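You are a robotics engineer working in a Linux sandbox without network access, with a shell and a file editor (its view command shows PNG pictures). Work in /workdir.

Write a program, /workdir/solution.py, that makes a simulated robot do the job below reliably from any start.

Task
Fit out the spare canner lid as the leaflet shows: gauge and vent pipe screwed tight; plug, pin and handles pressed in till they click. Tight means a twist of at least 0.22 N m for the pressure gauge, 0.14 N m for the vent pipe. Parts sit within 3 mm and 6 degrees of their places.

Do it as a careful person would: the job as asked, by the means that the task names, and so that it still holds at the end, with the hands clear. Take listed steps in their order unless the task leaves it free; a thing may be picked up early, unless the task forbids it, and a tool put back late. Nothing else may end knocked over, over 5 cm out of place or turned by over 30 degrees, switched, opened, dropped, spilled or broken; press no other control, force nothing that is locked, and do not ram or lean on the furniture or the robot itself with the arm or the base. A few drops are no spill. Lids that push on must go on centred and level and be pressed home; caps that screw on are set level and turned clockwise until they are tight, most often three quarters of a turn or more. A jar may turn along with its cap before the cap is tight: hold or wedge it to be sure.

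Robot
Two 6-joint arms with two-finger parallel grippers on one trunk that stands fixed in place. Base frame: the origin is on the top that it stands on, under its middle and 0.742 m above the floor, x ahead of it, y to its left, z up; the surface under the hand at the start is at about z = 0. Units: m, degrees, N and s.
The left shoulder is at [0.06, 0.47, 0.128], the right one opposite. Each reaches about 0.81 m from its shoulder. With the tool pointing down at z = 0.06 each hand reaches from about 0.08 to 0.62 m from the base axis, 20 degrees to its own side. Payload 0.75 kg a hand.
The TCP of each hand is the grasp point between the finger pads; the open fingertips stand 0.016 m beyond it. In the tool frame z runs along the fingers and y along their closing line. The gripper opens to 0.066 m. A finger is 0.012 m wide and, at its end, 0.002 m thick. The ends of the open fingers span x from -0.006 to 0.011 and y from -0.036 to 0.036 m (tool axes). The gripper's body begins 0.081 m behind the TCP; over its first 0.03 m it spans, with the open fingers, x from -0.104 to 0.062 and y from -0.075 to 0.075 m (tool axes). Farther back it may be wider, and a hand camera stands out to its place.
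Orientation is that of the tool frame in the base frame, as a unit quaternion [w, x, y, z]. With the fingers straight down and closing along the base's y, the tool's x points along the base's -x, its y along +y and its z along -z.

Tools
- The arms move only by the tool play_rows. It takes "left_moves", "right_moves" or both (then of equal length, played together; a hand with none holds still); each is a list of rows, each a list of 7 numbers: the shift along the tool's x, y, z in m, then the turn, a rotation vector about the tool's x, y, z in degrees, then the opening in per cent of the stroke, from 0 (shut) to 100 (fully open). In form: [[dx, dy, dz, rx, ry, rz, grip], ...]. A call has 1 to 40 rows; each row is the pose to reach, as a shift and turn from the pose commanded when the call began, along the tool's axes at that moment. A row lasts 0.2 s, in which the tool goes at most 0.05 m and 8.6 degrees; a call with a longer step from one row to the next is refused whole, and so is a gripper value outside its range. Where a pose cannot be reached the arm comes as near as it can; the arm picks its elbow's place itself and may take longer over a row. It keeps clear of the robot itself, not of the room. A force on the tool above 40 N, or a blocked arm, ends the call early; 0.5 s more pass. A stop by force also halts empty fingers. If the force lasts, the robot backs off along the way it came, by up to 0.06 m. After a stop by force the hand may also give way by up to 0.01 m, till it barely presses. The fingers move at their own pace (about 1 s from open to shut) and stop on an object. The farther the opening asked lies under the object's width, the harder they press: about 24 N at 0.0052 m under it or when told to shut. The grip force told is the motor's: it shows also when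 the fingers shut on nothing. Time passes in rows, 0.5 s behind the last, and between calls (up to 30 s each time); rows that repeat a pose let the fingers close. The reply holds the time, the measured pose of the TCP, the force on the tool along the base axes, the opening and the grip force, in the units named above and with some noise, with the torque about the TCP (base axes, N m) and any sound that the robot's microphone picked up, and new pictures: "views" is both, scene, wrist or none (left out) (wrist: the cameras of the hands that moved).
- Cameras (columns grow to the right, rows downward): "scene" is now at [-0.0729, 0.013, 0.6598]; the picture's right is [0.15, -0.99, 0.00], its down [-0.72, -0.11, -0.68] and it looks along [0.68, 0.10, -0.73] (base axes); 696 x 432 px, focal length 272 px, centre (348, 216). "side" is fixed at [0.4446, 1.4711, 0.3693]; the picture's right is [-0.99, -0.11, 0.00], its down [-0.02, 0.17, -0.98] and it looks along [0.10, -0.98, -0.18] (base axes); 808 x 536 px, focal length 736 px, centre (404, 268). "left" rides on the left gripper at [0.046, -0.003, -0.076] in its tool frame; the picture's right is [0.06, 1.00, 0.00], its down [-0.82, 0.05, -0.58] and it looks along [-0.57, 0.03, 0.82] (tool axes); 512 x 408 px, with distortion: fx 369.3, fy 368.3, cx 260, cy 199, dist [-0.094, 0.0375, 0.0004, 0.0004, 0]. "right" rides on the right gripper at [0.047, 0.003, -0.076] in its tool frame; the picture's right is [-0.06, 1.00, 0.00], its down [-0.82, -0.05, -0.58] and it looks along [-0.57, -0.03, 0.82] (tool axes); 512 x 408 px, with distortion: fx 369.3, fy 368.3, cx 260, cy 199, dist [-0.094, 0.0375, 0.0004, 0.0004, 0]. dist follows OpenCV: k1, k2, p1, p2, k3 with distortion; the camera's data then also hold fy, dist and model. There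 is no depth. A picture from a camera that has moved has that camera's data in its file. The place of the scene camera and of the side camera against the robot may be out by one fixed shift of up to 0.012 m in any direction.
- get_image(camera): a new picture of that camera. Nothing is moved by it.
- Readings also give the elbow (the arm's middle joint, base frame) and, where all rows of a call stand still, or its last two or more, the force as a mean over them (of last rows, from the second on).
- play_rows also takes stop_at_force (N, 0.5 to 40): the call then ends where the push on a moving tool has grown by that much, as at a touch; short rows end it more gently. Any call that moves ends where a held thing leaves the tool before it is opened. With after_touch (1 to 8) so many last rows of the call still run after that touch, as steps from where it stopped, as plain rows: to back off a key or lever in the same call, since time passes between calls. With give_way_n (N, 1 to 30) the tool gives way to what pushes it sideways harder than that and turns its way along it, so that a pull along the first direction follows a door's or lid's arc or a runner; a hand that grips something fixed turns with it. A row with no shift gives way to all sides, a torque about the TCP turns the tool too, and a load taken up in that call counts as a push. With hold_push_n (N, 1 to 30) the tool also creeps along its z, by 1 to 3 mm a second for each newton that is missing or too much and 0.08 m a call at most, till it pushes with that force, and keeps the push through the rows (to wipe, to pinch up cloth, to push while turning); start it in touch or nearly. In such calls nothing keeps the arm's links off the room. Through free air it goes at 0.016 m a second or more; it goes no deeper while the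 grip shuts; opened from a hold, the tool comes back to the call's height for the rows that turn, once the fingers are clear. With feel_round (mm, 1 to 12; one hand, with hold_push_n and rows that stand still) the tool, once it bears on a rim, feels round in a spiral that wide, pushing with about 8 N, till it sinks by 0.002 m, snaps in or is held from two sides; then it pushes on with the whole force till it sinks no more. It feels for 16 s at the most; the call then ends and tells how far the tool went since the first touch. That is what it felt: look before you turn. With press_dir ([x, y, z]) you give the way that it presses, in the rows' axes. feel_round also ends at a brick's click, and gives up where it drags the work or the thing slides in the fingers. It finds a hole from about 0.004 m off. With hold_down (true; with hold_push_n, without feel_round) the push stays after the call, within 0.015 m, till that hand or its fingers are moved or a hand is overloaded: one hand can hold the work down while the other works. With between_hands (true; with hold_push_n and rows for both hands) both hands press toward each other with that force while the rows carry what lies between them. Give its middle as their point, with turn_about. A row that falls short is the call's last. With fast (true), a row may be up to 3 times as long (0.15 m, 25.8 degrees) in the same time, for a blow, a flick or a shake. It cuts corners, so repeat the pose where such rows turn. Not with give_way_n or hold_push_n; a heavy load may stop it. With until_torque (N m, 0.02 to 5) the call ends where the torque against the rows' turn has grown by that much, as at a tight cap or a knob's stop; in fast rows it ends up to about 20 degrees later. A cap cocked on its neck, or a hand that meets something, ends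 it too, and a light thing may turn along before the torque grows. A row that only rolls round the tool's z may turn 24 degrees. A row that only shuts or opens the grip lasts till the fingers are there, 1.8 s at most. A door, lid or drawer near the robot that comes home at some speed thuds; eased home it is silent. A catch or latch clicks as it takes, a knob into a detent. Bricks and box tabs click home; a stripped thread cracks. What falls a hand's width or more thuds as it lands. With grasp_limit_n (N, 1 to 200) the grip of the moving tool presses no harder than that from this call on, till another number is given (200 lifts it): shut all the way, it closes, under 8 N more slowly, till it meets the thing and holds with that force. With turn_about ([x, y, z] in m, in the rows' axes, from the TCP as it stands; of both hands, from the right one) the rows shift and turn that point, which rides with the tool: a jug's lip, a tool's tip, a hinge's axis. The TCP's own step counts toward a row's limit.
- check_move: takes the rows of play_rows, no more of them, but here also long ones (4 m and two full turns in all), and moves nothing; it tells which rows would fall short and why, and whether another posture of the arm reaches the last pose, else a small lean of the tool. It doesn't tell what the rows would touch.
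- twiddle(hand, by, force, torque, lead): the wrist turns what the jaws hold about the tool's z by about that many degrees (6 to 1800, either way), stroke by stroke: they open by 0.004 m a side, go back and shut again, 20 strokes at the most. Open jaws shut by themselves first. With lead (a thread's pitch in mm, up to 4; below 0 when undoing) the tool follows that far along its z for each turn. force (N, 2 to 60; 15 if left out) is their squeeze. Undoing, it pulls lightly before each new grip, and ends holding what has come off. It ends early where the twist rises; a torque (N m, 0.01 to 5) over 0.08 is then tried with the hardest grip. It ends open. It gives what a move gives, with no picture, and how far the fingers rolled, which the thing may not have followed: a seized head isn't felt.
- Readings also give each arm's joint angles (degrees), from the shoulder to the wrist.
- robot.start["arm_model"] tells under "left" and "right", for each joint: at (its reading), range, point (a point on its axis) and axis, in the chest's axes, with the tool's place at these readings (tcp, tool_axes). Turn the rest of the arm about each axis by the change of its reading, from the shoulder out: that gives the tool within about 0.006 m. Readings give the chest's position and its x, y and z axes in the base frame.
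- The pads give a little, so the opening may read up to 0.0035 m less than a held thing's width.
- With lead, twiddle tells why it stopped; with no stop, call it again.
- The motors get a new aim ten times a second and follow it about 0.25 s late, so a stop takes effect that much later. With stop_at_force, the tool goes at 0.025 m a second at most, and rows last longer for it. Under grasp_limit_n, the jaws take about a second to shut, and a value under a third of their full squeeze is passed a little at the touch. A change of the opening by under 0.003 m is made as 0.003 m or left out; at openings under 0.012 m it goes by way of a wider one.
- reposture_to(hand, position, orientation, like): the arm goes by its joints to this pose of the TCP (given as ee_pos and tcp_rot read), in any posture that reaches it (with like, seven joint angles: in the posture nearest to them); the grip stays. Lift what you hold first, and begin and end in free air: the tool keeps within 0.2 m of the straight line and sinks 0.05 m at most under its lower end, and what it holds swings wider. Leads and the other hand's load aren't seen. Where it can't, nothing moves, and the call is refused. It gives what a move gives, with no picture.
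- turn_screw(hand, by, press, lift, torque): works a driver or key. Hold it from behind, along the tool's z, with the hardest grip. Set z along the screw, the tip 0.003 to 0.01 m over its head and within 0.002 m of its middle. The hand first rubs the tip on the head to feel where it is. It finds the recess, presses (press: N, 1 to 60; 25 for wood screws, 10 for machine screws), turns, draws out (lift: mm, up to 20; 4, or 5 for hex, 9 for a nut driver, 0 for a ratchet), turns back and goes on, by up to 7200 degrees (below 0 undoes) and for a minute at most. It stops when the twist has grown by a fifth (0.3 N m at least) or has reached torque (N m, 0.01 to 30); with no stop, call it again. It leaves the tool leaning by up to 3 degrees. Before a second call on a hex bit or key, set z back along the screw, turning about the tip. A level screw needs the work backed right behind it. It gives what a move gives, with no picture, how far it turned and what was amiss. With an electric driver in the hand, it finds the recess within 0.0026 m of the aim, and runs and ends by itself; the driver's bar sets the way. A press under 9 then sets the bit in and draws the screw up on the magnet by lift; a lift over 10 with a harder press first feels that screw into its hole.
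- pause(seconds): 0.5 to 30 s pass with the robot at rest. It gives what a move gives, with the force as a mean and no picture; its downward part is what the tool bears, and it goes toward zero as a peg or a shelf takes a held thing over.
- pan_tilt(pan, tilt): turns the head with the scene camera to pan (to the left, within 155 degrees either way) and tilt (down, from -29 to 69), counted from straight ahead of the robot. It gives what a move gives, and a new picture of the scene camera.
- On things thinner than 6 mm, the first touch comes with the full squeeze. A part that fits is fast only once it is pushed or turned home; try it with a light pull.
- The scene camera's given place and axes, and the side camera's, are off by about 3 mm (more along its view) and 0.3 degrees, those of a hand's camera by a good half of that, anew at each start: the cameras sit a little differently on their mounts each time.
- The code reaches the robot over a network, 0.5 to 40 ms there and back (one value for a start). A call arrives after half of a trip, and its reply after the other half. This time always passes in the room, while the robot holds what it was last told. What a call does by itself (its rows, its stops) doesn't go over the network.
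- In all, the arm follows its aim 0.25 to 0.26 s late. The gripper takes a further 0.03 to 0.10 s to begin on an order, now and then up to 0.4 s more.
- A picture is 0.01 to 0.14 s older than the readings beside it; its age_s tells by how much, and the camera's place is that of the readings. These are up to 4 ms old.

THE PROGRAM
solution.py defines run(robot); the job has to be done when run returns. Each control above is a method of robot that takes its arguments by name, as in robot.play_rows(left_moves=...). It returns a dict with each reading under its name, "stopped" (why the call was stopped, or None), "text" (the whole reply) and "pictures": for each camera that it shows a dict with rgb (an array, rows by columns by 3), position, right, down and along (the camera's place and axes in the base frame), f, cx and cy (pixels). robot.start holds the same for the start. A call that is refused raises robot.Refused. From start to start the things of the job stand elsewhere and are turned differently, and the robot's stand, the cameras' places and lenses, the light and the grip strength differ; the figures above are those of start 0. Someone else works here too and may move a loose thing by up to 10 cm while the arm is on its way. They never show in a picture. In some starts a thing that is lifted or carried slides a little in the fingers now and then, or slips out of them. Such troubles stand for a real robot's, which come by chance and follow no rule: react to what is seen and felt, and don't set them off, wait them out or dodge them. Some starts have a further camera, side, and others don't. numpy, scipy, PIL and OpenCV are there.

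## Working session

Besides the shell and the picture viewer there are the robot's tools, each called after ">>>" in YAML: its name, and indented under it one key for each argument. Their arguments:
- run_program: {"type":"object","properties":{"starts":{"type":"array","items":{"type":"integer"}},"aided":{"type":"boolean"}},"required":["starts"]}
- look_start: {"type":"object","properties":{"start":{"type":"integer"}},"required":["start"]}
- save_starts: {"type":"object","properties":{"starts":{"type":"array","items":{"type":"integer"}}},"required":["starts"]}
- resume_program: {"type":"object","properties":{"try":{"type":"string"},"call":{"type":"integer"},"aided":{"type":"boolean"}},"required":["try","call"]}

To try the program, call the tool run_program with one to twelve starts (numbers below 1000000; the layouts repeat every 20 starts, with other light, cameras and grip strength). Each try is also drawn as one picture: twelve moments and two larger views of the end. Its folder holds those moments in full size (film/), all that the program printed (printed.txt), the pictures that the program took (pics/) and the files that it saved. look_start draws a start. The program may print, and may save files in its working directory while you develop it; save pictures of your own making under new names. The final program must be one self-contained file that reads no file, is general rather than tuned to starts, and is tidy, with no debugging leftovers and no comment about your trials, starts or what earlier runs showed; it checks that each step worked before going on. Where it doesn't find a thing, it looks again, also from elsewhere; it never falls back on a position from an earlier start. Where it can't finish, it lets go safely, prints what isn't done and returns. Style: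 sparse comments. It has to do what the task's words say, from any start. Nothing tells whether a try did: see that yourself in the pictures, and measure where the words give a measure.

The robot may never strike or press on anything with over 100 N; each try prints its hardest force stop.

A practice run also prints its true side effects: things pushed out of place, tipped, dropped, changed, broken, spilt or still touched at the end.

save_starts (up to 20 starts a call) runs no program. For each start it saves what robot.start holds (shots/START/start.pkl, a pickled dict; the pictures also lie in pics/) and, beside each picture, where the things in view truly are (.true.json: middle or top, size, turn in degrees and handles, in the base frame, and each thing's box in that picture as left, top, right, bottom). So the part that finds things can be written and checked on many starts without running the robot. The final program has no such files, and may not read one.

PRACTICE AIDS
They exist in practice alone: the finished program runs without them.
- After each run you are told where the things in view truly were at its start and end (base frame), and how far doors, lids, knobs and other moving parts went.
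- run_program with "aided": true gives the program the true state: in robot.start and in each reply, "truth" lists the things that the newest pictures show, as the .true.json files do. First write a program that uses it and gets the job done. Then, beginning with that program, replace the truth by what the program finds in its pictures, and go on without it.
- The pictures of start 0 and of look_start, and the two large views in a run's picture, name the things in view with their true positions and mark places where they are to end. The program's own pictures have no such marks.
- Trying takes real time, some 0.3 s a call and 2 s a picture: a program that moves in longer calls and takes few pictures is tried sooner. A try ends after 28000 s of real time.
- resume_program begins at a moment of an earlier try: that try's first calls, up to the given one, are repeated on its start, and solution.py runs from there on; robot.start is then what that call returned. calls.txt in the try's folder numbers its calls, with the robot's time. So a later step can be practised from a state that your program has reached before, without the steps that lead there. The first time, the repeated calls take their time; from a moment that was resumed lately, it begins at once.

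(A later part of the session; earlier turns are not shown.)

View /workdir/view/a.png

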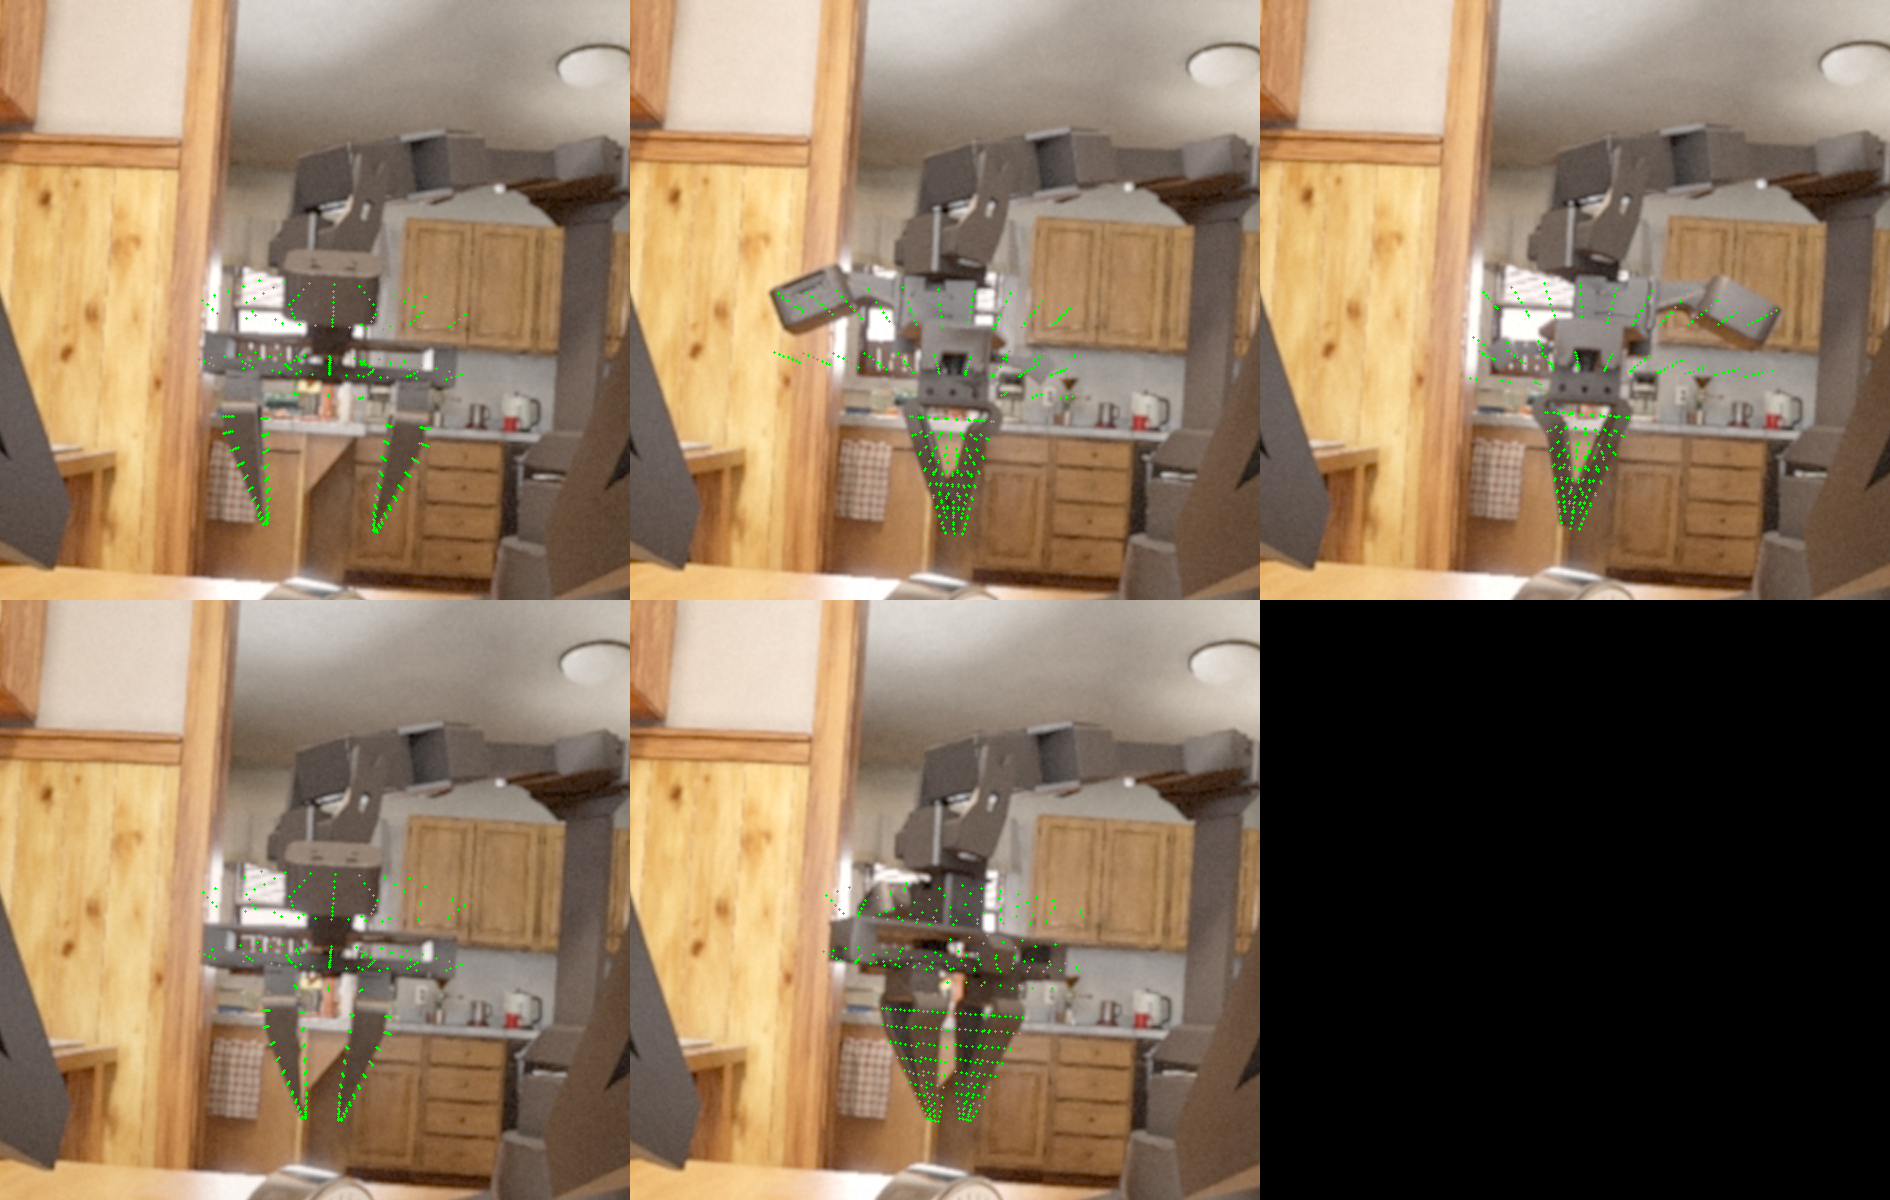

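```bash
cd /workdir && wc -l src/*.py dev/*.py && cat src/a_math.py src/b_shapes.py
```

```text
    87 src/a_math.py
   192 src/b_shapes.py
   227 src/c_vision.py
   229 src/d_arm.py
   182 src/e_plan.py
   117 src/f_job.py
    54 dev/ba.py
    34 dev/c1.py
    48 dev/c3.py
    28 dev/c4.py
    21 dev/c5.py
    28 dev/c6.py
    15 dev/c7.py
  1085 dev/core.py
    16 dev/crop.py
    54 dev/dims.py
    11 dev/f1.py
    21 dev/f2.py
    49 dev/fg.py
    91 dev/g.py
    30 dev/k1.py
    24 dev/k2.py
    73 dev/kin.py
    42 dev/lib0.py
    51 dev/logger.py
    11 dev/m1.py
     5 dev/m2.py
    15 dev/mont.py
    26 dev/off.py
     4 dev/q.py
    11 dev/q2.py
    10 dev/q3.py
    44 dev/t1.py
    14 dev/t2.py
     8 dev/t3.py
    19 dev/t4.py
    18 dev/t5.py
     9 dev/t6.py
    12 dev/t7.py
     4 dev/v1.py
    12 dev/v2.py
     8 dev/v3.py
    28 dev/x.py
  3067 total
"""Fit out the spare canner lid: washer, gauge, vent pipe, weight, rings, plug, pin, handles.

All poses are 4 x 4 matrices in the lid's frame (origin on the table under the lid's middle).
Both arms are calibrated against the lid with their own cameras; parts are found by fitting
edge models to the pictures.
"""
import itertools

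import cv2
import numpy as np
from scipy.spatial.transform import Rotation

X, Y, Z = np.eye(3)
MM = 0.001
rad, deg, norm = np.radians, np.degrees, np.linalg.norm


def rot(v):
    return cv2.Rodrigues(np.asarray(v, float))[0]


def rotvec(R):
    return Rotation.from_matrix(R).as_rotvec()


def pose(R=None, p=(0, 0, 0)):
    T = np.eye(4)
    if R is not None:
        T[:3, :3] = R
    T[:3, 3] = p
    return T


def shift(p):
    return pose(None, p)


def spin(axis, degrees):
    return pose(rot(axis * rad(degrees)))


def inv(T):
    return pose(T[:3, :3].T, -T[:3, :3].T @ T[:3, 3])


def apply(T, points):
    return np.asarray(points) @ T[:3, :3].T + T[:3, 3]


def apply_all(poses, points):
    return points @ poses[:, :3, :3].transpose(0, 2, 1) + poses[:, None, :3, 3]


def twist(x):
    return pose(rot(x[3:]), x[:3])


def untwist(T):
    return np.r_[T[:3, 3], rotvec(T[:3, :3])]


def unit(v):
    return v / np.maximum(norm(v, axis=-1, keepdims=True), 1e-12)


def angle(a, b):
    return deg(np.arccos(np.clip(unit(a) @ unit(b), -1, 1)))


def turn_onto(a, b):
    return rot(unit(np.cross(a, b) + 1e-9 * np.roll(a, 1)) * rad(angle(a, b)))


def between(A, B, t):
    R = A[:3, :3] @ rot(t * rotvec(A[:3, :3].T @ B[:3, :3]))
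    return pose(R, A[:3, 3] + t * (B - A)[:3, 3])


def spread(mm, degrees):
    """Information matrix of a pose known to so many mm and degrees (one value or three each)."""
    return np.diag(np.r_[np.ones(3) * mm * MM, np.ones(3) * rad(degrees)] ** -2.0)


class Trouble(Exception):
    """A step that did not work out."""


# ---------------------------------------------------------------- shapes

class Solid:
    """A box, or a cylinder along its own z that may have a bore; edges may be rounded off."""

    def __init__(self, T, half, cylinder, bore=0.0, fillet=0.0, drawn=(0, 1, 2)):
        self.T, self.back, self.half = T, inv(T), np.array(half, float)
        self.cylinder, self.bore, self.fillet, self.drawn = cylinder, bore, fillet, drawn

    def moved(self, T):
        return Solid(T @ self.T, self.half, self.cylinder, self.bore, self.fillet, self.drawn)

    def edges(self, eye, step):
        """Points and tangents of the sharp edges, and of the contours that the eye sees."""
        h, eye, found = self.half, apply(self.back, eye), []

        def add(points, tangents, first, second, fillet):
            tangents = np.broadcast_to(tangents, points.shape)
            if fillet:
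                out = unit(np.cross(tangents, eye - points))
                a, b = (out * first).sum(1), (out * second).sum(1)
                points = points + fillet * (out * np.sign(a + b)[:, None] - first - second)
                points, tangents = points[a * b > 0], tangents[a * b > 0]
            found.append((points, tangents))

        def line(centre, axis):
            n = max(1, round(2 * h[axis] / step))
            return centre + np.outer((np.arange(n) + 0.5) / n * 2 - 1, np.eye(3)[axis] * (h - self.fillet))

        if self.cylinder:
            for r in filter(None, (h[0], self.bore)):
                n = max(8, round(2 * np.pi * r / step))
                a = (np.arange(n) + 0.5) * 2 * np.pi / n
                out = np.c_[np.cos(a), np.sin(a), np.zeros(n)]
                for end in (-Z, Z):
                    add(r * out + end * h, out[:, [1, 0, 2]] * [-1, 1, 0], out, end, self.fillet * (r == h[0]))
            if norm(eye[:2]) > h[0]:
                for a in np.arctan2(eye[1], eye[0]) + np.arccos(h[0] / norm(eye[:2])) * np.array([-1, 1]):
                    add(line(h * [np.cos(a), np.sin(a), 0], 2), Z, X, Y, 0)
        else:
            for axis, u, v in itertools.product(self.drawn, (-1, 1), (-1, 1)):
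                along, first, second = np.roll(np.diag([1.0, u, v]), axis, 1)
                add(line((first + second) * h, axis), along, first, second, self.fillet)
        points, tangents = map(np.vstack, zip(*found))
        return apply(self.T, points), tangents @ self.T[:3, :3].T

    def crossing(self, points, eye):
        """Where the line from each point (0) to the eye (1) enters the solid, and if it does."""
        skin = 0.15 * MM + 0.3 * self.fillet
        p, h = apply(self.back, points), self.half - skin
        d = apply(self.back, eye) - p + 1e-12

        def in_circle(r):
            a, b = (d[:, :2] ** 2).sum(1), (p[:, :2] * d[:, :2]).sum(1)
            root = np.sqrt(np.maximum(b * b - a * ((p[:, :2] ** 2).sum(1) - r * r), 0))
            return (-b - root) / a, (-b + root) / a

        lo, hi = (-h * np.sign(d) - p) / d, (h * np.sign(d) - p) / d
        if self.cylinder:
            lo[:, :2], hi[:, :2] = (t[:, None] for t in in_circle(h[0]))
        lo, hi = lo.max(1), hi.min(1)
        if self.bore:
            start, end = in_circle(self.bore + skin)
            hi = np.where((start < hi) & (hi < end), start, hi)
        return hi, lo < hi

    def distance(self, points):
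        p = np.abs(apply(self.back, points))
        if self.cylinder:
            d = np.stack([np.hypot(p[..., 0], p[..., 1]), p[..., 2]], -1) - self.half[1:]
        else:
            d = p - self.half
        return norm(np.maximum(d, 0), axis=-1) + np.minimum(d.max(-1), 0)


def disc(r, z0, z1, x=0, y=0, bore=0, fillet=0, drawn=(2,)):
    half = np.array([r, r, (z1 - z0) / 2]) * MM
    return Solid(shift(np.array([x, y, (z0 + z1) / 2]) * MM), half, True, bore * MM, fillet * MM, drawn)


def block(hx, hy, z0, z1, x=0, y=0, fillet=0, drawn=(0, 1, 2)):
    half = np.array([hx, hy, (z1 - z0) / 2]) * MM
    return Solid(shift(np.array([x, y, (z0 + z1) / 2]) * MM), half, False, 0, fillet * MM, drawn)


def placed(shape, T):
    return [solid.moved(T) for solid in shape]


def covered(shape, points, eye):
    hidden = np.zeros(len(points), bool)
    for solid in shape:
        at, hit = solid.crossing(points, eye)
        hidden |= hit & (at > 0)
    return hidden


def outline(shape, eye, step):
    """The edges of a shape that the eye sees: points, tangents, and which lie on its silhouette."""
    points, tangents = map(np.vstack, zip(*(s.edges(eye, step) for s in shape if s.drawn)))
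    hidden, inner = np.zeros((2, len(points)), bool)
    for solid in shape:
        at, hit = solid.crossing(points, eye)
        hidden |= hit & (at > 0)
        inner |= hit
    return points[~hidden], tangents[~hidden], ~inner[~hidden]


def hull(shape, step):
    """Points along all edges and round sides of a shape."""
    sharp = [Solid(s.T, s.half, s.cylinder) for s in shape]
    return np.vstack([s.edges(apply(s.T, rot(Z * a) @ X), step)[0] for s in sharp for a in (0, 1.05, 2.1)[:1 + 2 * s.cylinder]])


def clearance(points, margins, shape):
    """How far the points stay clear of the table and of a shape, beyond their margins."""
    least = (points[..., 2] - margins).min()
    low, high = points.reshape(-1, 3).min(0), points.reshape(-1, 3).max(0)
    for solid in shape:
        centre, extent = solid.T[:3, 3], np.abs(solid.T[:3, :3]) @ solid.half
        if norm(np.maximum(np.maximum(low - centre, centre - high) - extent, 0)) - np.max(margins) < least:
            least = min(least, (solid.distance(points) - margins).min())
    return least


LID = [disc(135, 12, 26), disc(14, 53, 56.4), disc(4.2, 56.4, 71),
       disc(13, 53, 55.3, y=72), disc(3, 55.3, 65.5, y=72),
       disc(12, 53, 61.6, y=-72, bore=5.4), disc(9, 53, 61.6, x=-72, bore=3.9)]
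for sign in (1, -1):
    LID += [block(29, 28, 21, 28.2, y=148 * sign), block(19.6, 2.7, 28.2, 40.2, y=160.4 * sign)]
LID += [disc(132 - 6.5 * k, 13, 31 + 5.45 * k, drawn=()) for k in range(5)]
BOARD = [block(160, 360, 0, 12, x=10)]
HOLDERS = [block(30, 3, 12, 20, x=25, y=y + aside) for y in (235, 320) for aside in (-12.5, 12.5)]
HOLDERS += [disc(11, 12, 20, 30, -230), disc(10, 12, 20, 30, -310), disc(4.2, 12, 22, 100, -230),
            disc(9, 12, 20, 100, -310), disc(4.2, 20, 32, 100, -310), disc(3.2, 12, 20, 110, 235)]


# ---------------------------------------------------------------- parts

class Kind:
    """A sort of part. Its origin is the middle of its underside, and z points up once it is fitted."""

    def __init__(self, name, shape, grips, rests, entry, turns=None, finish='rest', torque=0.0, drop=0.0):
        self.name, self.shape, self.finish, self.torque = name, shape, finish, torque
        self.entry, self.drop, self.round = entry * MM, drop * MM, turns is None
        self.hull = hull(shape, 5 * MM)
        self.middle = Z * self.hull[:, 2].max() / 2
        self.radius = norm(self.hull - self.middle, axis=1).max()
        self.grips = [(shift(np.multiply(at, MM)) @ turn, width * MM) for at, turn, width in grips]
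        self.rests = [shift(-Z * (self.hull @ T[2, :3]).min()) @ T for T in rests]
        k = np.arange(220) + 0.5
        self.turns = [T[:3, :3] for T in turns or (
            spin(Z, 137.5 * i) @ spin(Y, deg(np.arccos(1 - i / 110))) for i in k)]


def turnings(yaws, pitches, rolls, first=(np.eye(4),)):
    return [spin(Z, a) @ spin(Y, b) @ spin(X, c) @ T for a in yaws for b in pitches for c in rolls for T in first]


LEVEL, ON_SIDE, ON_END = np.eye(4), spin(X, 90), spin(Y, 90)
WASHER = Kind('washer', [disc(13.5, 0, 4, bore=5.5)], [((0, 0, 2), LEVEL, 27)], [LEVEL], 14.6, drop=2.5)
RING = Kind('ring', [disc(22.5, 0, 7, bore=14)], [((0, 0, 3.5), LEVEL, 45)], [LEVEL], 46, drop=1)
VENT = Kind('vent pipe', [disc(13.5, 0, 13.8, bore=4), disc(3.4, 13, 39.8, fillet=0.7)],
            [((0, 0, 8), LEVEL, 27)], [LEVEL], 10.2, finish='screw', torque=0.14)
WEIGHT = Kind('weight', [disc(21, 0, 4.1, bore=7.3), disc(12.9, 4.1, 27.6, fillet=1.2),
                         disc(8, 25.6, 39, fillet=1), disc(10.7, 36.1, 50.2, fillet=3.2)],
              [((0, 0, 17), LEVEL, 26)], [LEVEL, spin(Y, 101)], 26)
PLUG = Kind('plug', [disc(5.3, 0, 10, fillet=2.5), disc(11, 7.2, 19, fillet=1.7)],
            [((0, 0, 14), LEVEL, 22)], [LEVEL, ON_END], 7.2, finish='press')
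PIN = Kind('pin', [disc(4, 0, 11, fillet=3), disc(7.45, 7.3, 25.2, fillet=1.9)],
           [((0, 0, 17), LEVEL, 15)], [ON_END], 7.3, finish='press')
HANDLE = Kind('handle', [block(45, 15, 0, 13.7), block(45, 15, 13.7, 22, fillet=3)],
              [((x, 0, 11), turn, width) for x in (0, -25, 25) for turn, width in ((LEVEL, 30), (ON_SIDE, 22))],
              [LEVEL, ON_END, spin(Y, -90)], 12, finish='press',
              turns=turnings(range(0, 180, 10), (-26, -13, 0, 13, 26), (-16, 0, 16), (LEVEL, ON_SIDE))
              + turnings(range(0, 180, 12), [90], [0]))
GAUGE = Kind('gauge', [block(10, 5.77, 0, 14.1, drawn=(1, 2)).moved(spin(Z, a)) for a in (0, 60, 120)]
             + [disc(5.9, 14.1, 23.2), disc(27.9, -11.2, 11.2, fillet=1.8).moved(shift(Z * 50 * MM) @ ON_SIDE)],
             [((0, 0, 50), spin(Z, 90), 56), ((0, 0, 58), LEVEL, 22.4)], [ON_SIDE], 10.6,
             finish='screw', torque=0.22,
             turns=turnings(range(0, 360, 12), (-14, 0, 14), (76, 90, 104)) + turnings(range(0, 180, 12), [0], [0]))


class Part:
    def __init__(self, kind, side, x, y, z):
        self.kind, self.side, self.seat = kind, side, shift(np.array([x, y, z]) * MM)
        self.T, self.done = None, False

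    def solids(self):
        return [] if self.T is None else placed(self.kind.shape, self.T)
```

```bash
cd /workdir && cat src/c_vision.py
```

```text
# ---------------------------------------------------------------- pictures

FINGER = np.array([[-22.9, 6.0, -44.4], [-1.1, -0.1, 15.2], [8.9, 0.15, 16.4], [16.9, 21.3, -27.1]]) * MM


class View:
    """One picture of a hand's camera; its pose follows the arm's current calibration."""

    def __init__(self, arm, picture):
        self.arm, self.q, self.gap, self.rgb = arm, arm.q.copy(), arm.gap, picture['rgb']
        self.focal = np.array([picture['f'], picture.get('fy', picture['f'])])
        self.centre = np.array([picture['cx'], picture['cy']])
        self.dist = picture.get('dist', np.zeros(5))
        self.size = np.array(self.rgb.shape[1::-1])
        self.smooth = cv2.GaussianBlur(self.rgb.astype(np.float32), (0, 0), 0.7)
        self.mean = cv2.GaussianBlur(self.smooth, (0, 0), 2.5) + 14
        self.free = self.past_fingers()
        self.maps = {}

    @property
    def T(self):
        return self.arm.camera(self.q)

    def project(self, points):
        k1, k2, p1, p2, _ = self.dist
        n = points[..., :2] / np.maximum(points[..., 2:], MM)
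        x, y, r2 = n[..., :1], n[..., 1:], (n * n).sum(-1, keepdims=True)
        skew = np.concatenate([2 * p1 * x * y + p2 * (r2 + 2 * x * x),
                               2 * p2 * x * y + p1 * (r2 + 2 * y * y)], -1)
        return (n * (1 + k1 * r2 + k2 * r2 * r2) + skew) * self.focal + self.centre

    def pixels(self, points):
        return self.project(apply(inv(self.T), points))

    def lookup(self, table, uv):
        u, v = np.moveaxis(np.clip(np.rint(uv), 0, self.size - 1).astype(int), -1, 0)
        return table[..., v, u]

    def finger(self, sign, mount):
        """Corners of a finger's outline in the camera's frame."""
        return apply(inv(mount), (FINGER + Y * self.gap / 2) * [1, sign, 1])

    def past_fingers(self):
        mask = np.ones(self.rgb.shape[:2], np.uint8)
        for sign in (1, -1):
            corners = self.finger(sign, self.arm.mount)
            edge = np.vstack([np.linspace(a, b, 12) for a, b in zip(corners, corners[1:])])
            edge = self.project(edge[np.abs(edge[:, 0] / edge[:, 2]) < 0.85])
            far = self.centre[0] + sign * 600
            hull = np.vstack([[(far, 900), (edge[0, 0], 900)], edge, [(far, edge[-1, 1] - 25)]])
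            cv2.fillPoly(mask, [np.rint(hull).astype(np.int32)], 0)
        mask[0] = mask[-1] = mask[:, 0] = mask[:, -1] = 0
        return cv2.erode(mask, np.ones((7, 7), np.uint8)) > 0

    def profile(self, image, uv, normals, steps):
        grid = uv[:, None] + normals[:, None] * steps[:, None]
        return cv2.remap(image, grid.astype(np.float32), None, cv2.INTER_LINEAR, borderMode=cv2.BORDER_REPLICATE)

    def mount_from_fingers(self):
        """How the camera sits against the fingers: normal equations for a twist of its mount."""
        def marks(x):
            points, tangents = [], []
            for sign in (1, -1):
                corners = self.finger(sign, twist(x) @ self.arm.nominal_mount)
                for a, b, n in zip(corners, corners[1:], (24, 7, 24)):
                    points.append(np.linspace(a, b, n)[1:-1])
                    tangents.append(np.tile((b - a) * sign, (n - 2, 1)))
            points, tangents = np.vstack(points), np.vstack(tangents)
            uv = self.project(points)
            return uv, unit(self.project(points + tangents * 1e-3) - uv)[:, ::-1] * [1, -1]

        x = np.zeros(6)
        for reach in (30, 20, 10, 5, 3, 3):
            (uv, normals), s = marks(x), np.arange(-reach, reach + 0.1, 0.5)
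            rise = np.maximum(np.diff(self.profile(self.smooth.mean(2), uv, normals, s)), 0)
            s = s[1:] - 0.25
            share = rise ** 2 * (np.abs(s - s[rise.argmax(1), None]) < 1.6)
            offset = (share * s).sum(1) / (share.sum(1) + 1e-9)
            weight = (rise.max(1) > 5) & (uv > 4).all(1) & (uv < self.size - 5).all(1)
            weight = weight / (1 + (offset / (0.3 * reach)) ** 2)
            J = np.array([((marks(x + step)[0] - uv) * normals).sum(1) for step in np.eye(6) * 1e-5]).T / 1e-5
            info = J.T @ (J * weight[:, None])
            pull = J.T @ (weight * offset) + info @ x
            x = np.linalg.solve(info + spread(2, 0.3), pull)
        return info, pull

    def sample(self, shape, T, spacing, others=()):
        """Edge points of a shape at T with their pixels, image normals and silhouette flags."""
        M = inv(self.T) @ T
        eye = inv(M)[:3, 3]
        points, tangents, outer = outline(shape, eye, spacing * norm(eye) / self.focal[0])
        uv = self.project(apply(M, points))
        along = unit(self.project(apply(M, points + tangents * 1e-4)) - uv)
        seen = self.lookup(self.free, uv) & ~covered(others, apply(T, points), self.T[:3, 3])
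        return points, uv, along[:, ::-1] * [1, -1], outer, seen

    @staticmethod
    def contrast(change, mean):
        """Colour change against the local colour; a change of hue counts more than one of shade."""
        size = norm(mean, axis=-1, keepdims=True)
        shade = (change * mean).sum(-1, keepdims=True) / size ** 2 * mean
        return (shade + 2.5 * (change - shade)) / size

    def nearest_edges(self, uv, normals, reach):
        """Offset to the likeliest edge along each normal, and how clear that edge is."""
        s = np.arange(-reach - 1, reach + 1.01, 0.5)
        along = normals[:, ::-1] * [1, -1]
        colours = sum(self.profile(self.smooth, uv + k * along, normals, s) for k in (-1.5, 0, 1.5)) / 3
        change, s = colours[:, 2:] - colours[:, :-2], s[1:-1]
        size = norm(change, axis=2)
        e = norm(self.contrast(change, self.profile(self.mean, uv, normals, s)), axis=2)
        peak = (size[:, 1:-1] >= size[:, :-2]) & (size[:, 1:-1] > size[:, 2:])
        liking = peak * (e / (e + 0.06) * np.exp(-(s / reach) ** 2))[:, 1:-1]
        i, k = np.arange(len(uv)), liking.argmax(1) + 1
        a, b, c = size[i, k - 1], size[i, k], size[i, k + 1]
        offset = s[k] + 0.5 * np.clip(0.5 * (a - c) / np.minimum(a - 2 * b + c, -1e-9), -0.5, 0.5)
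        return offset, peak[i, k - 1] * e[i, k] ** 2 / (e[i, k] ** 2 + 0.04 ** 2)

    def responses(self, slack):
        """For eight directions: how much of an edge facing that way lies within slack pixels."""
        if slack not in self.maps:
            image = cv2.GaussianBlur(self.smooth, (0, 0), 0.7)
            gx, gy = (self.contrast(cv2.Sobel(image, -1, *d) / 8, self.mean) for d in ((1, 0), (0, 1)))
            xx, yy, xy = (gx * gx).sum(2), (gy * gy).sum(2), (gx * gy).sum(2)
            kernel = cv2.getStructuringElement(cv2.MORPH_ELLIPSE, (2 * slack + 1,) * 2)
            maps = []
            for a in np.arange(8) * np.pi / 8:
                e = (np.cos(a) ** 2 * xx + np.sin(2 * a) * xy + np.sin(a) ** 2 * yy).astype(np.float32)
                e = self.free * e / (e + 6 * (xx + yy - e) + 0.025 ** 2)
                maps.append(cv2.GaussianBlur(cv2.dilate(e, kernel), (0, 0), 0.3 + 0.6 * slack))
            self.maps[slack] = np.where(self.free, maps, 0.25).astype(np.float32)
        return self.maps[slack]

    def score(self, uv, normals, slack):
        bins = np.rint(np.arctan2(normals[:, 1], normals[:, 0]) * 8 / np.pi).astype(int) % 8
        u, v = np.moveaxis(np.clip(np.rint(uv), 0, self.size - 1).astype(int), -1, 0)
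        return self.responses(slack)[bins, v, u]


class Fit:
    """The pose of a shape that best matches the edges in some views, starting from a guess."""

    def __init__(self, shape, T, views, prior, reaches=(6, 4, 3, 2, 2), others=(), slop=0.0, spacing=3):
        guess, drift = T, np.zeros((len(views), 2))
        for reach in reaches:
            self.info, pull, found = np.zeros((6, 6)), np.zeros(6), []
            marks = []
            for view, d in zip(views, drift):
                points, uv, normals, outer, seen = view.sample(shape, T, spacing, others)
                if seen.sum() < 8:
                    found.append(None)
                    continue
                points, uv, normals, outer = points[seen], uv[seen], normals[seen], outer[seen]
                offset, clear = view.nearest_edges(uv + d, normals, reach)
                weight = np.where(outer, 1, 0.6)
                marks.append((weight * clear * np.exp(-(offset / 1.2) ** 2), weight))
                weight = weight * clear / (1 + (offset / (0.35 * reach)) ** 2)
                M = inv(view.T) @ T
                J = np.array([((view.project(apply(M @ twist(step), points)) - uv) * normals).sum(1)
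                              for step in np.eye(6) * 1e-5]).T / 1e-5
                J = np.c_[J, normals]
                H, g = J.T @ (J * weight[:, None]), J.T @ (weight * (offset + normals @ d))
                K = np.linalg.inv(H[6:, 6:] + np.eye(2) / (slop + 1e-3) ** 2)
                self.info += H[:6, :6] - H[:6, 6:] @ K @ H[6:, :6]
                pull += g[:6] - H[:6, 6:] @ K @ g[6:]
                found.append((K, H[6:, :6], g[6:]))
            x = np.linalg.solve(self.info + prior, pull + prior @ untwist(inv(T) @ guess))
            T = T @ twist(x)
            for k, terms in enumerate(found):
                if terms:
                    drift[k] = terms[0] @ (terms[2] - terms[1] @ x)
        self.T = T
        self.count = sum(len(w) for _, w in marks)
        self.quality = sum(m.sum() for m, _ in marks) / (sum(w.sum() for _, w in marks) + 5)


def peaks(scores, places, apart, count):
    """Indices of the best scores whose places lie apart from each other."""
    scores, best = scores.astype(float), []
    while len(best) < count and np.isfinite(scores.max()):
        best.append(scores.argmax())
        scores[(np.abs(places - places[best[-1]]) < apart).all(1)] = -np.inf
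    return best


def locate(shape, view, reach, turn, others=()):
    """Fit a shape that stands within reach (m) and turn (degrees) of where the view expects it."""
    points, _, normals, _, seen = view.sample(shape, np.eye(4), 8, others)
    if reach < 0.05:
        points, normals = points[seen], normals[seen]
    step = 4.5 * norm(view.T[:3, 3]) / view.focal[0]
    across = np.arange(-(reach // step), reach // step + 1) * step
    offsets = np.array(list(itertools.product(across, across, [0])))
    back = inv(view.T)
    guesses, scores = [], []
    for yaw, rise in itertools.product(np.arange(-turn, turn + 0.1, 3), (-0.01, 0, 0.01)):
        T = shift(Z * rise) @ spin(Z, yaw)
        uv = view.project(apply(back, apply(T, points) + offsets[:, None]))
        scores.append(view.score(uv, normals, 3).mean(1))
        guesses.append(np.c_[offsets + Z * rise, np.zeros((len(offsets), 2)), np.full(len(offsets), rad(yaw))])
    scores, guesses = np.concatenate(scores), np.vstack(guesses)
    fits = [Fit(shape, twist(guesses[k]), [view], spread(10, 4), (10, 8, 6, 4, 3, 2, 2), others, spacing=4)
            for k in peaks(scores, guesses, [1.5 * step, 1.5 * step, 1, 1, 1, 0.07], 4)]
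    return max(fits, key=lambda fit: fit.quality)


def search(kind, views, centre, reach, keep=6):
    """Likely poses of a part whose middle is within reach (x, y, z) of a point."""
    pixel = min(norm(view.T[:3, 3] - centre) / view.focal[0] for view in views)
    slack = int(np.clip(0.06 * kind.radius / pixel, 2, 6))
    across = [np.arange(-(r // step), r // step + 1) * step for r, step in zip(reach, [1.5 * slack * pixel] * 3)]
    places = centre + np.stack(np.meshgrid(*across, indexing='ij'), -1).reshape(-1, 3)
    poses = np.array([pose(R, centre - R @ kind.middle) for R in kind.turns])
    low = np.array([(kind.hull @ T[2, :3]).min() + T[2, 3] - centre[2] for T in poses])
    scores = -1.0 * (places[:, 2] + low[:, None] < -5 * MM)
    for view in views:
        cells, index = np.unique(np.rint((view.pixels(places) - view.pixels(centre)) / slack), axis=0,
                                 return_inverse=True)
        for T, score in zip(poses, scores):
            _, uv, normals, outer, _ = view.sample(kind.shape, T, 2.5 * slack)
            weight = np.where(outer, 1, 0.6)
            score += (view.score(uv + slack * cells[:, None], normals, slack) @ weight / (weight.sum() + 5))[index.ravel()]
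        best = np.argsort(-scores.max(1))[:max(40, len(poses) // 2)]
        poses, scores = poses[best], scores[best]
    return [shift(places[score.argmax()] - centre) @ T for T, score in zip(poses[:keep], scores)]
```

```bash
cd /workdir && cat src/d_arm.py
```

```text
# ---------------------------------------------------------------- arms

LINKS = np.array([[0, 0, 0], [0, 0, 0], [0.0595, 0, 0.3], [0, 0, 0.2], [0, 0, 0.1], [0, 0, 0.1997]])
AXES = np.array([Z, Y, Y, Z, Y, Z])
LOW, HIGH = rad([-175, -104, 2, -175, -105, -175]), rad([175, 70, 178, 175, 126, 175])
MASSES = [(1, (0.02, 0, 0.2), 0.8), (2, (0, 0, 0.1), 0.35), (3, (0, 0, 0.05), 0.4),
          (4, (0, 0, 0.05), 0.12), (5, (-0.005, 0, -0.115), 0.6)]
SAG = rad([0, 0.155, 0.11, 0.6, 0.5, 0])
DEAD_BAND = rad([0.22, 0.57, 0.42, 0.17, 0.12, 0.33])
STIFFNESS = np.array([43, 265, 227, 10.4, 37, 10.4])
STROKE = 0.066


def frames(q):
    """The frame after each joint, from the shoulder; the last one is the tool's."""
    links = (pose(rot(axis * value), link) for link, axis, value in zip(LINKS, AXES, q))
    return list(itertools.accumulate(links, np.matmul))


def jacobian(q, point=(0, 0, 0)):
    chain = frames(q)
    tip = apply(chain[-1], point)
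    axes = np.array([T[:3, :3] @ axis for T, axis in zip(chain, AXES)])
    return np.c_[np.cross(axes, tip - np.array(chain)[:, :3, 3]), axes].T


def sag(q):
    chain = frames(q)
    torque = [sum(np.cross(apply(chain[i], at) - chain[j][:3, 3], -9.8 * kg * Z)
                  for i, at, kg in MASSES if i >= j) @ chain[j][:3, :3] @ AXES[j] for j in range(6)]
    return SAG * torque


def joints_for(T, flipped=False):
    wrist = T[:3, 3] - LINKS[5, 2] * T[:3, 2]
    upper, fore, far = norm(LINKS[2]), LINKS[3, 2] + LINKS[4, 2], norm(wrist)
    if not 0.1 < far < upper + fore:
        return None
    bend = np.arctan2(LINKS[2, 0], LINKS[2, 2])
    waist = np.arctan2(wrist[1], wrist[0])
    shoulder = (np.arctan2(np.hypot(*wrist[:2]), wrist[2]) - bend
                - np.arccos((upper ** 2 + far ** 2 - fore ** 2) / (2 * upper * far)))
    elbow = np.arccos((far ** 2 - upper ** 2 - fore ** 2) / (2 * upper * fore)) + bend
    M, s = (rot(Z * waist) @ rot(Y * (shoulder + elbow))).T @ T[:3, :3], -1 if flipped else 1
    return np.array([waist, shoulder, elbow, np.arctan2(s * M[1, 2], s * M[0, 2]),
                     s * np.arccos(np.clip(M[2, 2], -1, 1)), np.arctan2(s * M[2, 1], -s * M[2, 0])])


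def facing(yaw=0.0, pitch=0.0):
    """Fingers down and the camera looking toward yaw; pitch swings the fingers that way."""
    return spin(Z, yaw) @ spin(Y, 180 - pitch)


class Arm:
    """One arm: its readings, its calibration against the lid, and moves that allow for friction."""

    def __init__(self, robot, side):
        self.robot, self.side, self.sign = robot, side, 1 if side == 'left' else -1
        start = robot.start
        self.shoulder = shift(np.add(start['chest position'], start['arm_model'][side]['point'][1]))
        self.read(start)
        picture = start['pictures'][side]
        self.nominal_mount = pose(inv(frames(self.q)[-1])[:3, :3] @ self.camera_axes(picture),
                                  (0.0464, -0.0028 * self.sign, -0.0761))
        self.home = shift((-0.3, 0, 0)) @ self.shoulder
        self.sightings, self.finger_info, self.finger_pull = [], np.zeros((6, 6)), np.zeros(6)
        self.adopt(np.zeros(18))
        self.opening, self.trim = STROKE, np.zeros(6)
        self.lose_aim()

    @staticmethod
    def camera_axes(picture):
        axes = np.array([picture['right'], picture['down'], picture['along']]).T
        return Rotation.from_matrix(axes).as_matrix()

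    def read(self, reply):
        self.reply, side = reply, self.side
        R = Rotation.from_quat(np.roll(reply[side + '_tcp_rot'], -1)).as_matrix()
        if side in reply.get('pictures', {}) and hasattr(self, 'nominal_mount'):
            R = self.camera_axes(reply['pictures'][side]) @ self.nominal_mount[:3, :3].T
        told = rad(np.delete(reply[side + '_joint angles'], 2)) * np.where(AXES[:, 2], -self.sign, 1)
        q = joints_for(inv(self.shoulder) @ pose(R, reply[side + '_ee_pos']), told[4] < 0)
        self.q = told if q is None or np.abs(q - told).max() > rad(3) else q
        self.gap = reply[side + '_finger_gap']
        self.force = np.array(reply[side + '_contact_force'])

    def adopt(self, errors):
        self.errors = errors
        self.base, self.offset = self.home @ twist(errors[:6]), errors[6:12]
        self.mount = twist(errors[12:]) @ self.nominal_mount

    def tool(self, q=None):
        return self.base @ frames((self.q if q is None else q) + self.offset)[-1]

    def camera(self, q):
        return self.tool(q) @ self.mount

    def joints(self, T, margin=4):
        q = joints_for(inv(self.base) @ T)
        if q is None:
            return None
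        q = q - self.offset
        inside = (q > LOW + rad(margin)).all() and (q < HIGH - rad(margin)).all()
        return q if inside and q[2] > rad(24 + margin) and q[4] > rad(8 + margin) else None

    def calibrate(self, view, fit):
        """Add a sighting of the lid; refit stand, joint offsets and camera mount to all of them."""
        seen = inv(view.T) @ fit.T
        doubt = 4 * np.linalg.inv(fit.info + spread(30, 10)) + np.linalg.inv(spread(0.4, 0.15))
        self.sightings.append((view.q, seen, np.linalg.cholesky(np.linalg.inv(doubt)).T))
        prior = np.r_[np.diag(spread((100, 100, 2.5), (0.2, 0.2, 10))), rad([0.5, 1, 1, 2.5, 2.5, 2.5]) ** -2,
                      np.diag(spread(2, 0.2))]
        prior = np.diag(prior)
        prior[12:, 12:] += self.finger_info
        centre = np.linalg.solve(prior, np.r_[np.zeros(12), self.finger_pull])

        def misfit(errors):
            self.adopt(errors)
            return np.concatenate([W @ untwist(inv(self.camera(q) @ M)) for q, M, W in self.sightings])

        x = self.errors
        for _ in range(4):
            r = misfit(x)
            J = np.array([misfit(x + step) - r for step in np.eye(18) * 1e-6]).T / 1e-6
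            weight = np.repeat(1 / (1 + (r.reshape(-1, 6) ** 2).sum(1) / 30), 6) if _ > 1 else np.ones(len(r))
            x = x - np.linalg.solve(J.T @ (J * weight[:, None]) + prior, J.T @ (weight * r) + prior @ (x - centre))
        self.adopt(x)

    def play(self, aims, **options):
        """Send joint aims as rows; returns why the call stopped early, if it did."""
        steps, aim = [], self.aim
        for goal in aims:
            step = untwist(inv(frames(aim)[-1]) @ frames(goal)[-1])
            n = 1 + int(max(norm(step[:3]) / 0.035, norm(step[3:]) / rad(7.5), np.abs(goal - aim).max() / rad(9)))
            steps += list(np.linspace(aim, goal, n + 1)[1:])
            aim = goal
        for k in range(0, len(steps), 40):
            back = inv(frames(self.aim)[-1])
            rows = [[*step[:3], *deg(step[3:]), 100 * self.opening / STROKE]
                    for step in (untwist(back @ frames(aim)[-1]) for aim in steps[k:k + 40])]
            self.read(self.robot.play_rows(**{self.side + '_moves': np.array(rows).tolist()}, **options))
            self.aim = steps[k:k + 40][-1]
            if 'out of reach' in self.reply['text']:
                self.lose_aim()
                raise Trouble('the arm fell short')
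            if self.reply['stopped']:
                self.lose_aim()
                return self.reply['stopped']
        return None

    def lose_aim(self):
        self.wind, self.goal = np.zeros(6), self.q
        self.aim = self.q - sag(self.q) + self.trim

    def follow(self, path, touching=False, push=0.0):
        """Move through joint positions, leading each joint by its sag and its friction."""
        if not touching:
            self.goal, self.trim = self.q, self.aim - (self.q - sag(self.q) + self.wind)
        fading, aims = 0.5 ** (min(1, np.abs(path[-1] - self.goal).max()) / len(path)), []
        for q in path:
            self.wind = np.clip(self.wind + 4 * (q - self.goal), -DEAD_BAND, DEAD_BAND)
            self.goal, self.trim = q, self.trim * fading
            aims.append(q - sag(q) + self.wind + self.trim + push)
        return self.play(aims + aims[-1:])

    def relax(self):
        """Stop pressing on whatever the hand touches."""
        self.wind, self.goal = np.zeros(6), self.q
        self.play(np.linspace(self.aim, self.q - sag(self.q) + self.trim, 4)[1:])

    def swing(self, *stops):
        """Move by the joints through some positions, easing in and out."""
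        stops = np.array([self.q, *stops])
        way = np.r_[0, np.cumsum(np.abs(np.diff(stops, axis=0) * [1, 1, 1, 0.7, 0.7, 0.5]).max(1) + 1e-9)]
        n = int(way[-1] / rad(3)) + 2
        ease = way[-1] * (1 - np.cos(np.pi * np.arange(1, n + 1) / n)) / 2
        return self.follow(np.array([np.interp(ease, way, joint) for joint in stops.T]).T)

    def slide(self, T, step=0.012, touching=False):
        """Move the tool along a straight line."""
        start = self.tool(self.goal if touching else self.q)
        change = untwist(inv(start) @ T)
        n = int(max(norm(change[:3]) / step, norm(change[3:]) / rad(4))) + 1
        path = [self.joints(between(start, T, k / n), margin=0) for k in range(1, n + 1)]
        if any(q is None for q in path) or np.abs(np.diff([self.q] + path, axis=0)).max() > 1:
            raise Trouble('out of reach')
        return self.follow(path, touching)

    def settle(self, T, point=(0, 0, 0), within=(0.4, 0.4, 1.0), tilt=1.0, tries=14):
        """Nudge the joints until the tool's point is within so many mm of where T has it."""
        tolerance = np.r_[np.multiply(within, MM), rad([tilt] * 3)]
        for _ in range(tries):
            now = self.tool()
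            error = np.r_[apply(T, point) - apply(now, point), rotvec(T[:3, :3] @ now[:3, :3].T)] / tolerance
            self.goal, self.trim = self.q, self.aim - (self.q - sag(self.q) + self.wind)
            if norm(error[:2]) < 1 and np.abs(error[2:]).max() < 1:
                return True
            J = np.kron(np.eye(2), self.base[:3, :3]) @ jacobian(self.q + self.offset, point) / tolerance[:, None]
            grain = rad([0.08, 0.2, 0.15, 0.3, 0.25, 0.5])
            options = []
            for used in map(np.array, itertools.product((False, True), repeat=6)):
                dq = np.zeros(6)
                A = J[:, used]
                dq[used] = np.linalg.solve(A.T @ A + np.diag(0.02 / grain[used] ** 2), A.T @ error)
                noise = 0.2 * (np.array([0.1, 0.15, 0.15, 0.1, 0.1, 0.1]) * rad(1) * norm(J, axis=0))[used] ** 2
                options.append((norm(J @ dq - error) ** 2 + noise.sum() + 9 * (not used.any()), dq))
            dq = np.clip(min(options, key=lambda option: option[0])[1], -0.03, 0.03)
            wind = np.where(dq == 0, 0.7 * self.wind, np.clip(self.wind + 12 * dq, -0.8 * DEAD_BAND, 0.8 * DEAD_BAND))
            wind = np.where(dq * self.wind > 0, np.sign(dq) * np.maximum(np.abs(wind), np.abs(self.wind)), wind)
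            change, self.wind = 0.8 * dq + wind - self.wind, wind
            if self.play([self.aim + change * t for t in (0.6, 1)]):
                break
        return False

    def look(self):
        self.play([self.aim], views='wrist')
        return View(self, self.reply['pictures'][self.side])

    def fingers(self, opening, force=200, rows=1):
        self.opening = float(np.clip(opening, 0, STROKE))
        self.play([self.aim] * rows, grasp_limit_n=force)

    def aimed_at(self, point, yaw, pitch, distance):
        """The tool pose from which the camera has a point in the clear part of its picture."""
        T = facing(yaw, pitch)
        camera = T @ self.mount
        return shift(point - unit(camera[:3, 2] - 0.12 * camera[:3, 1]) * distance - camera[:3, 3]) @ T
```

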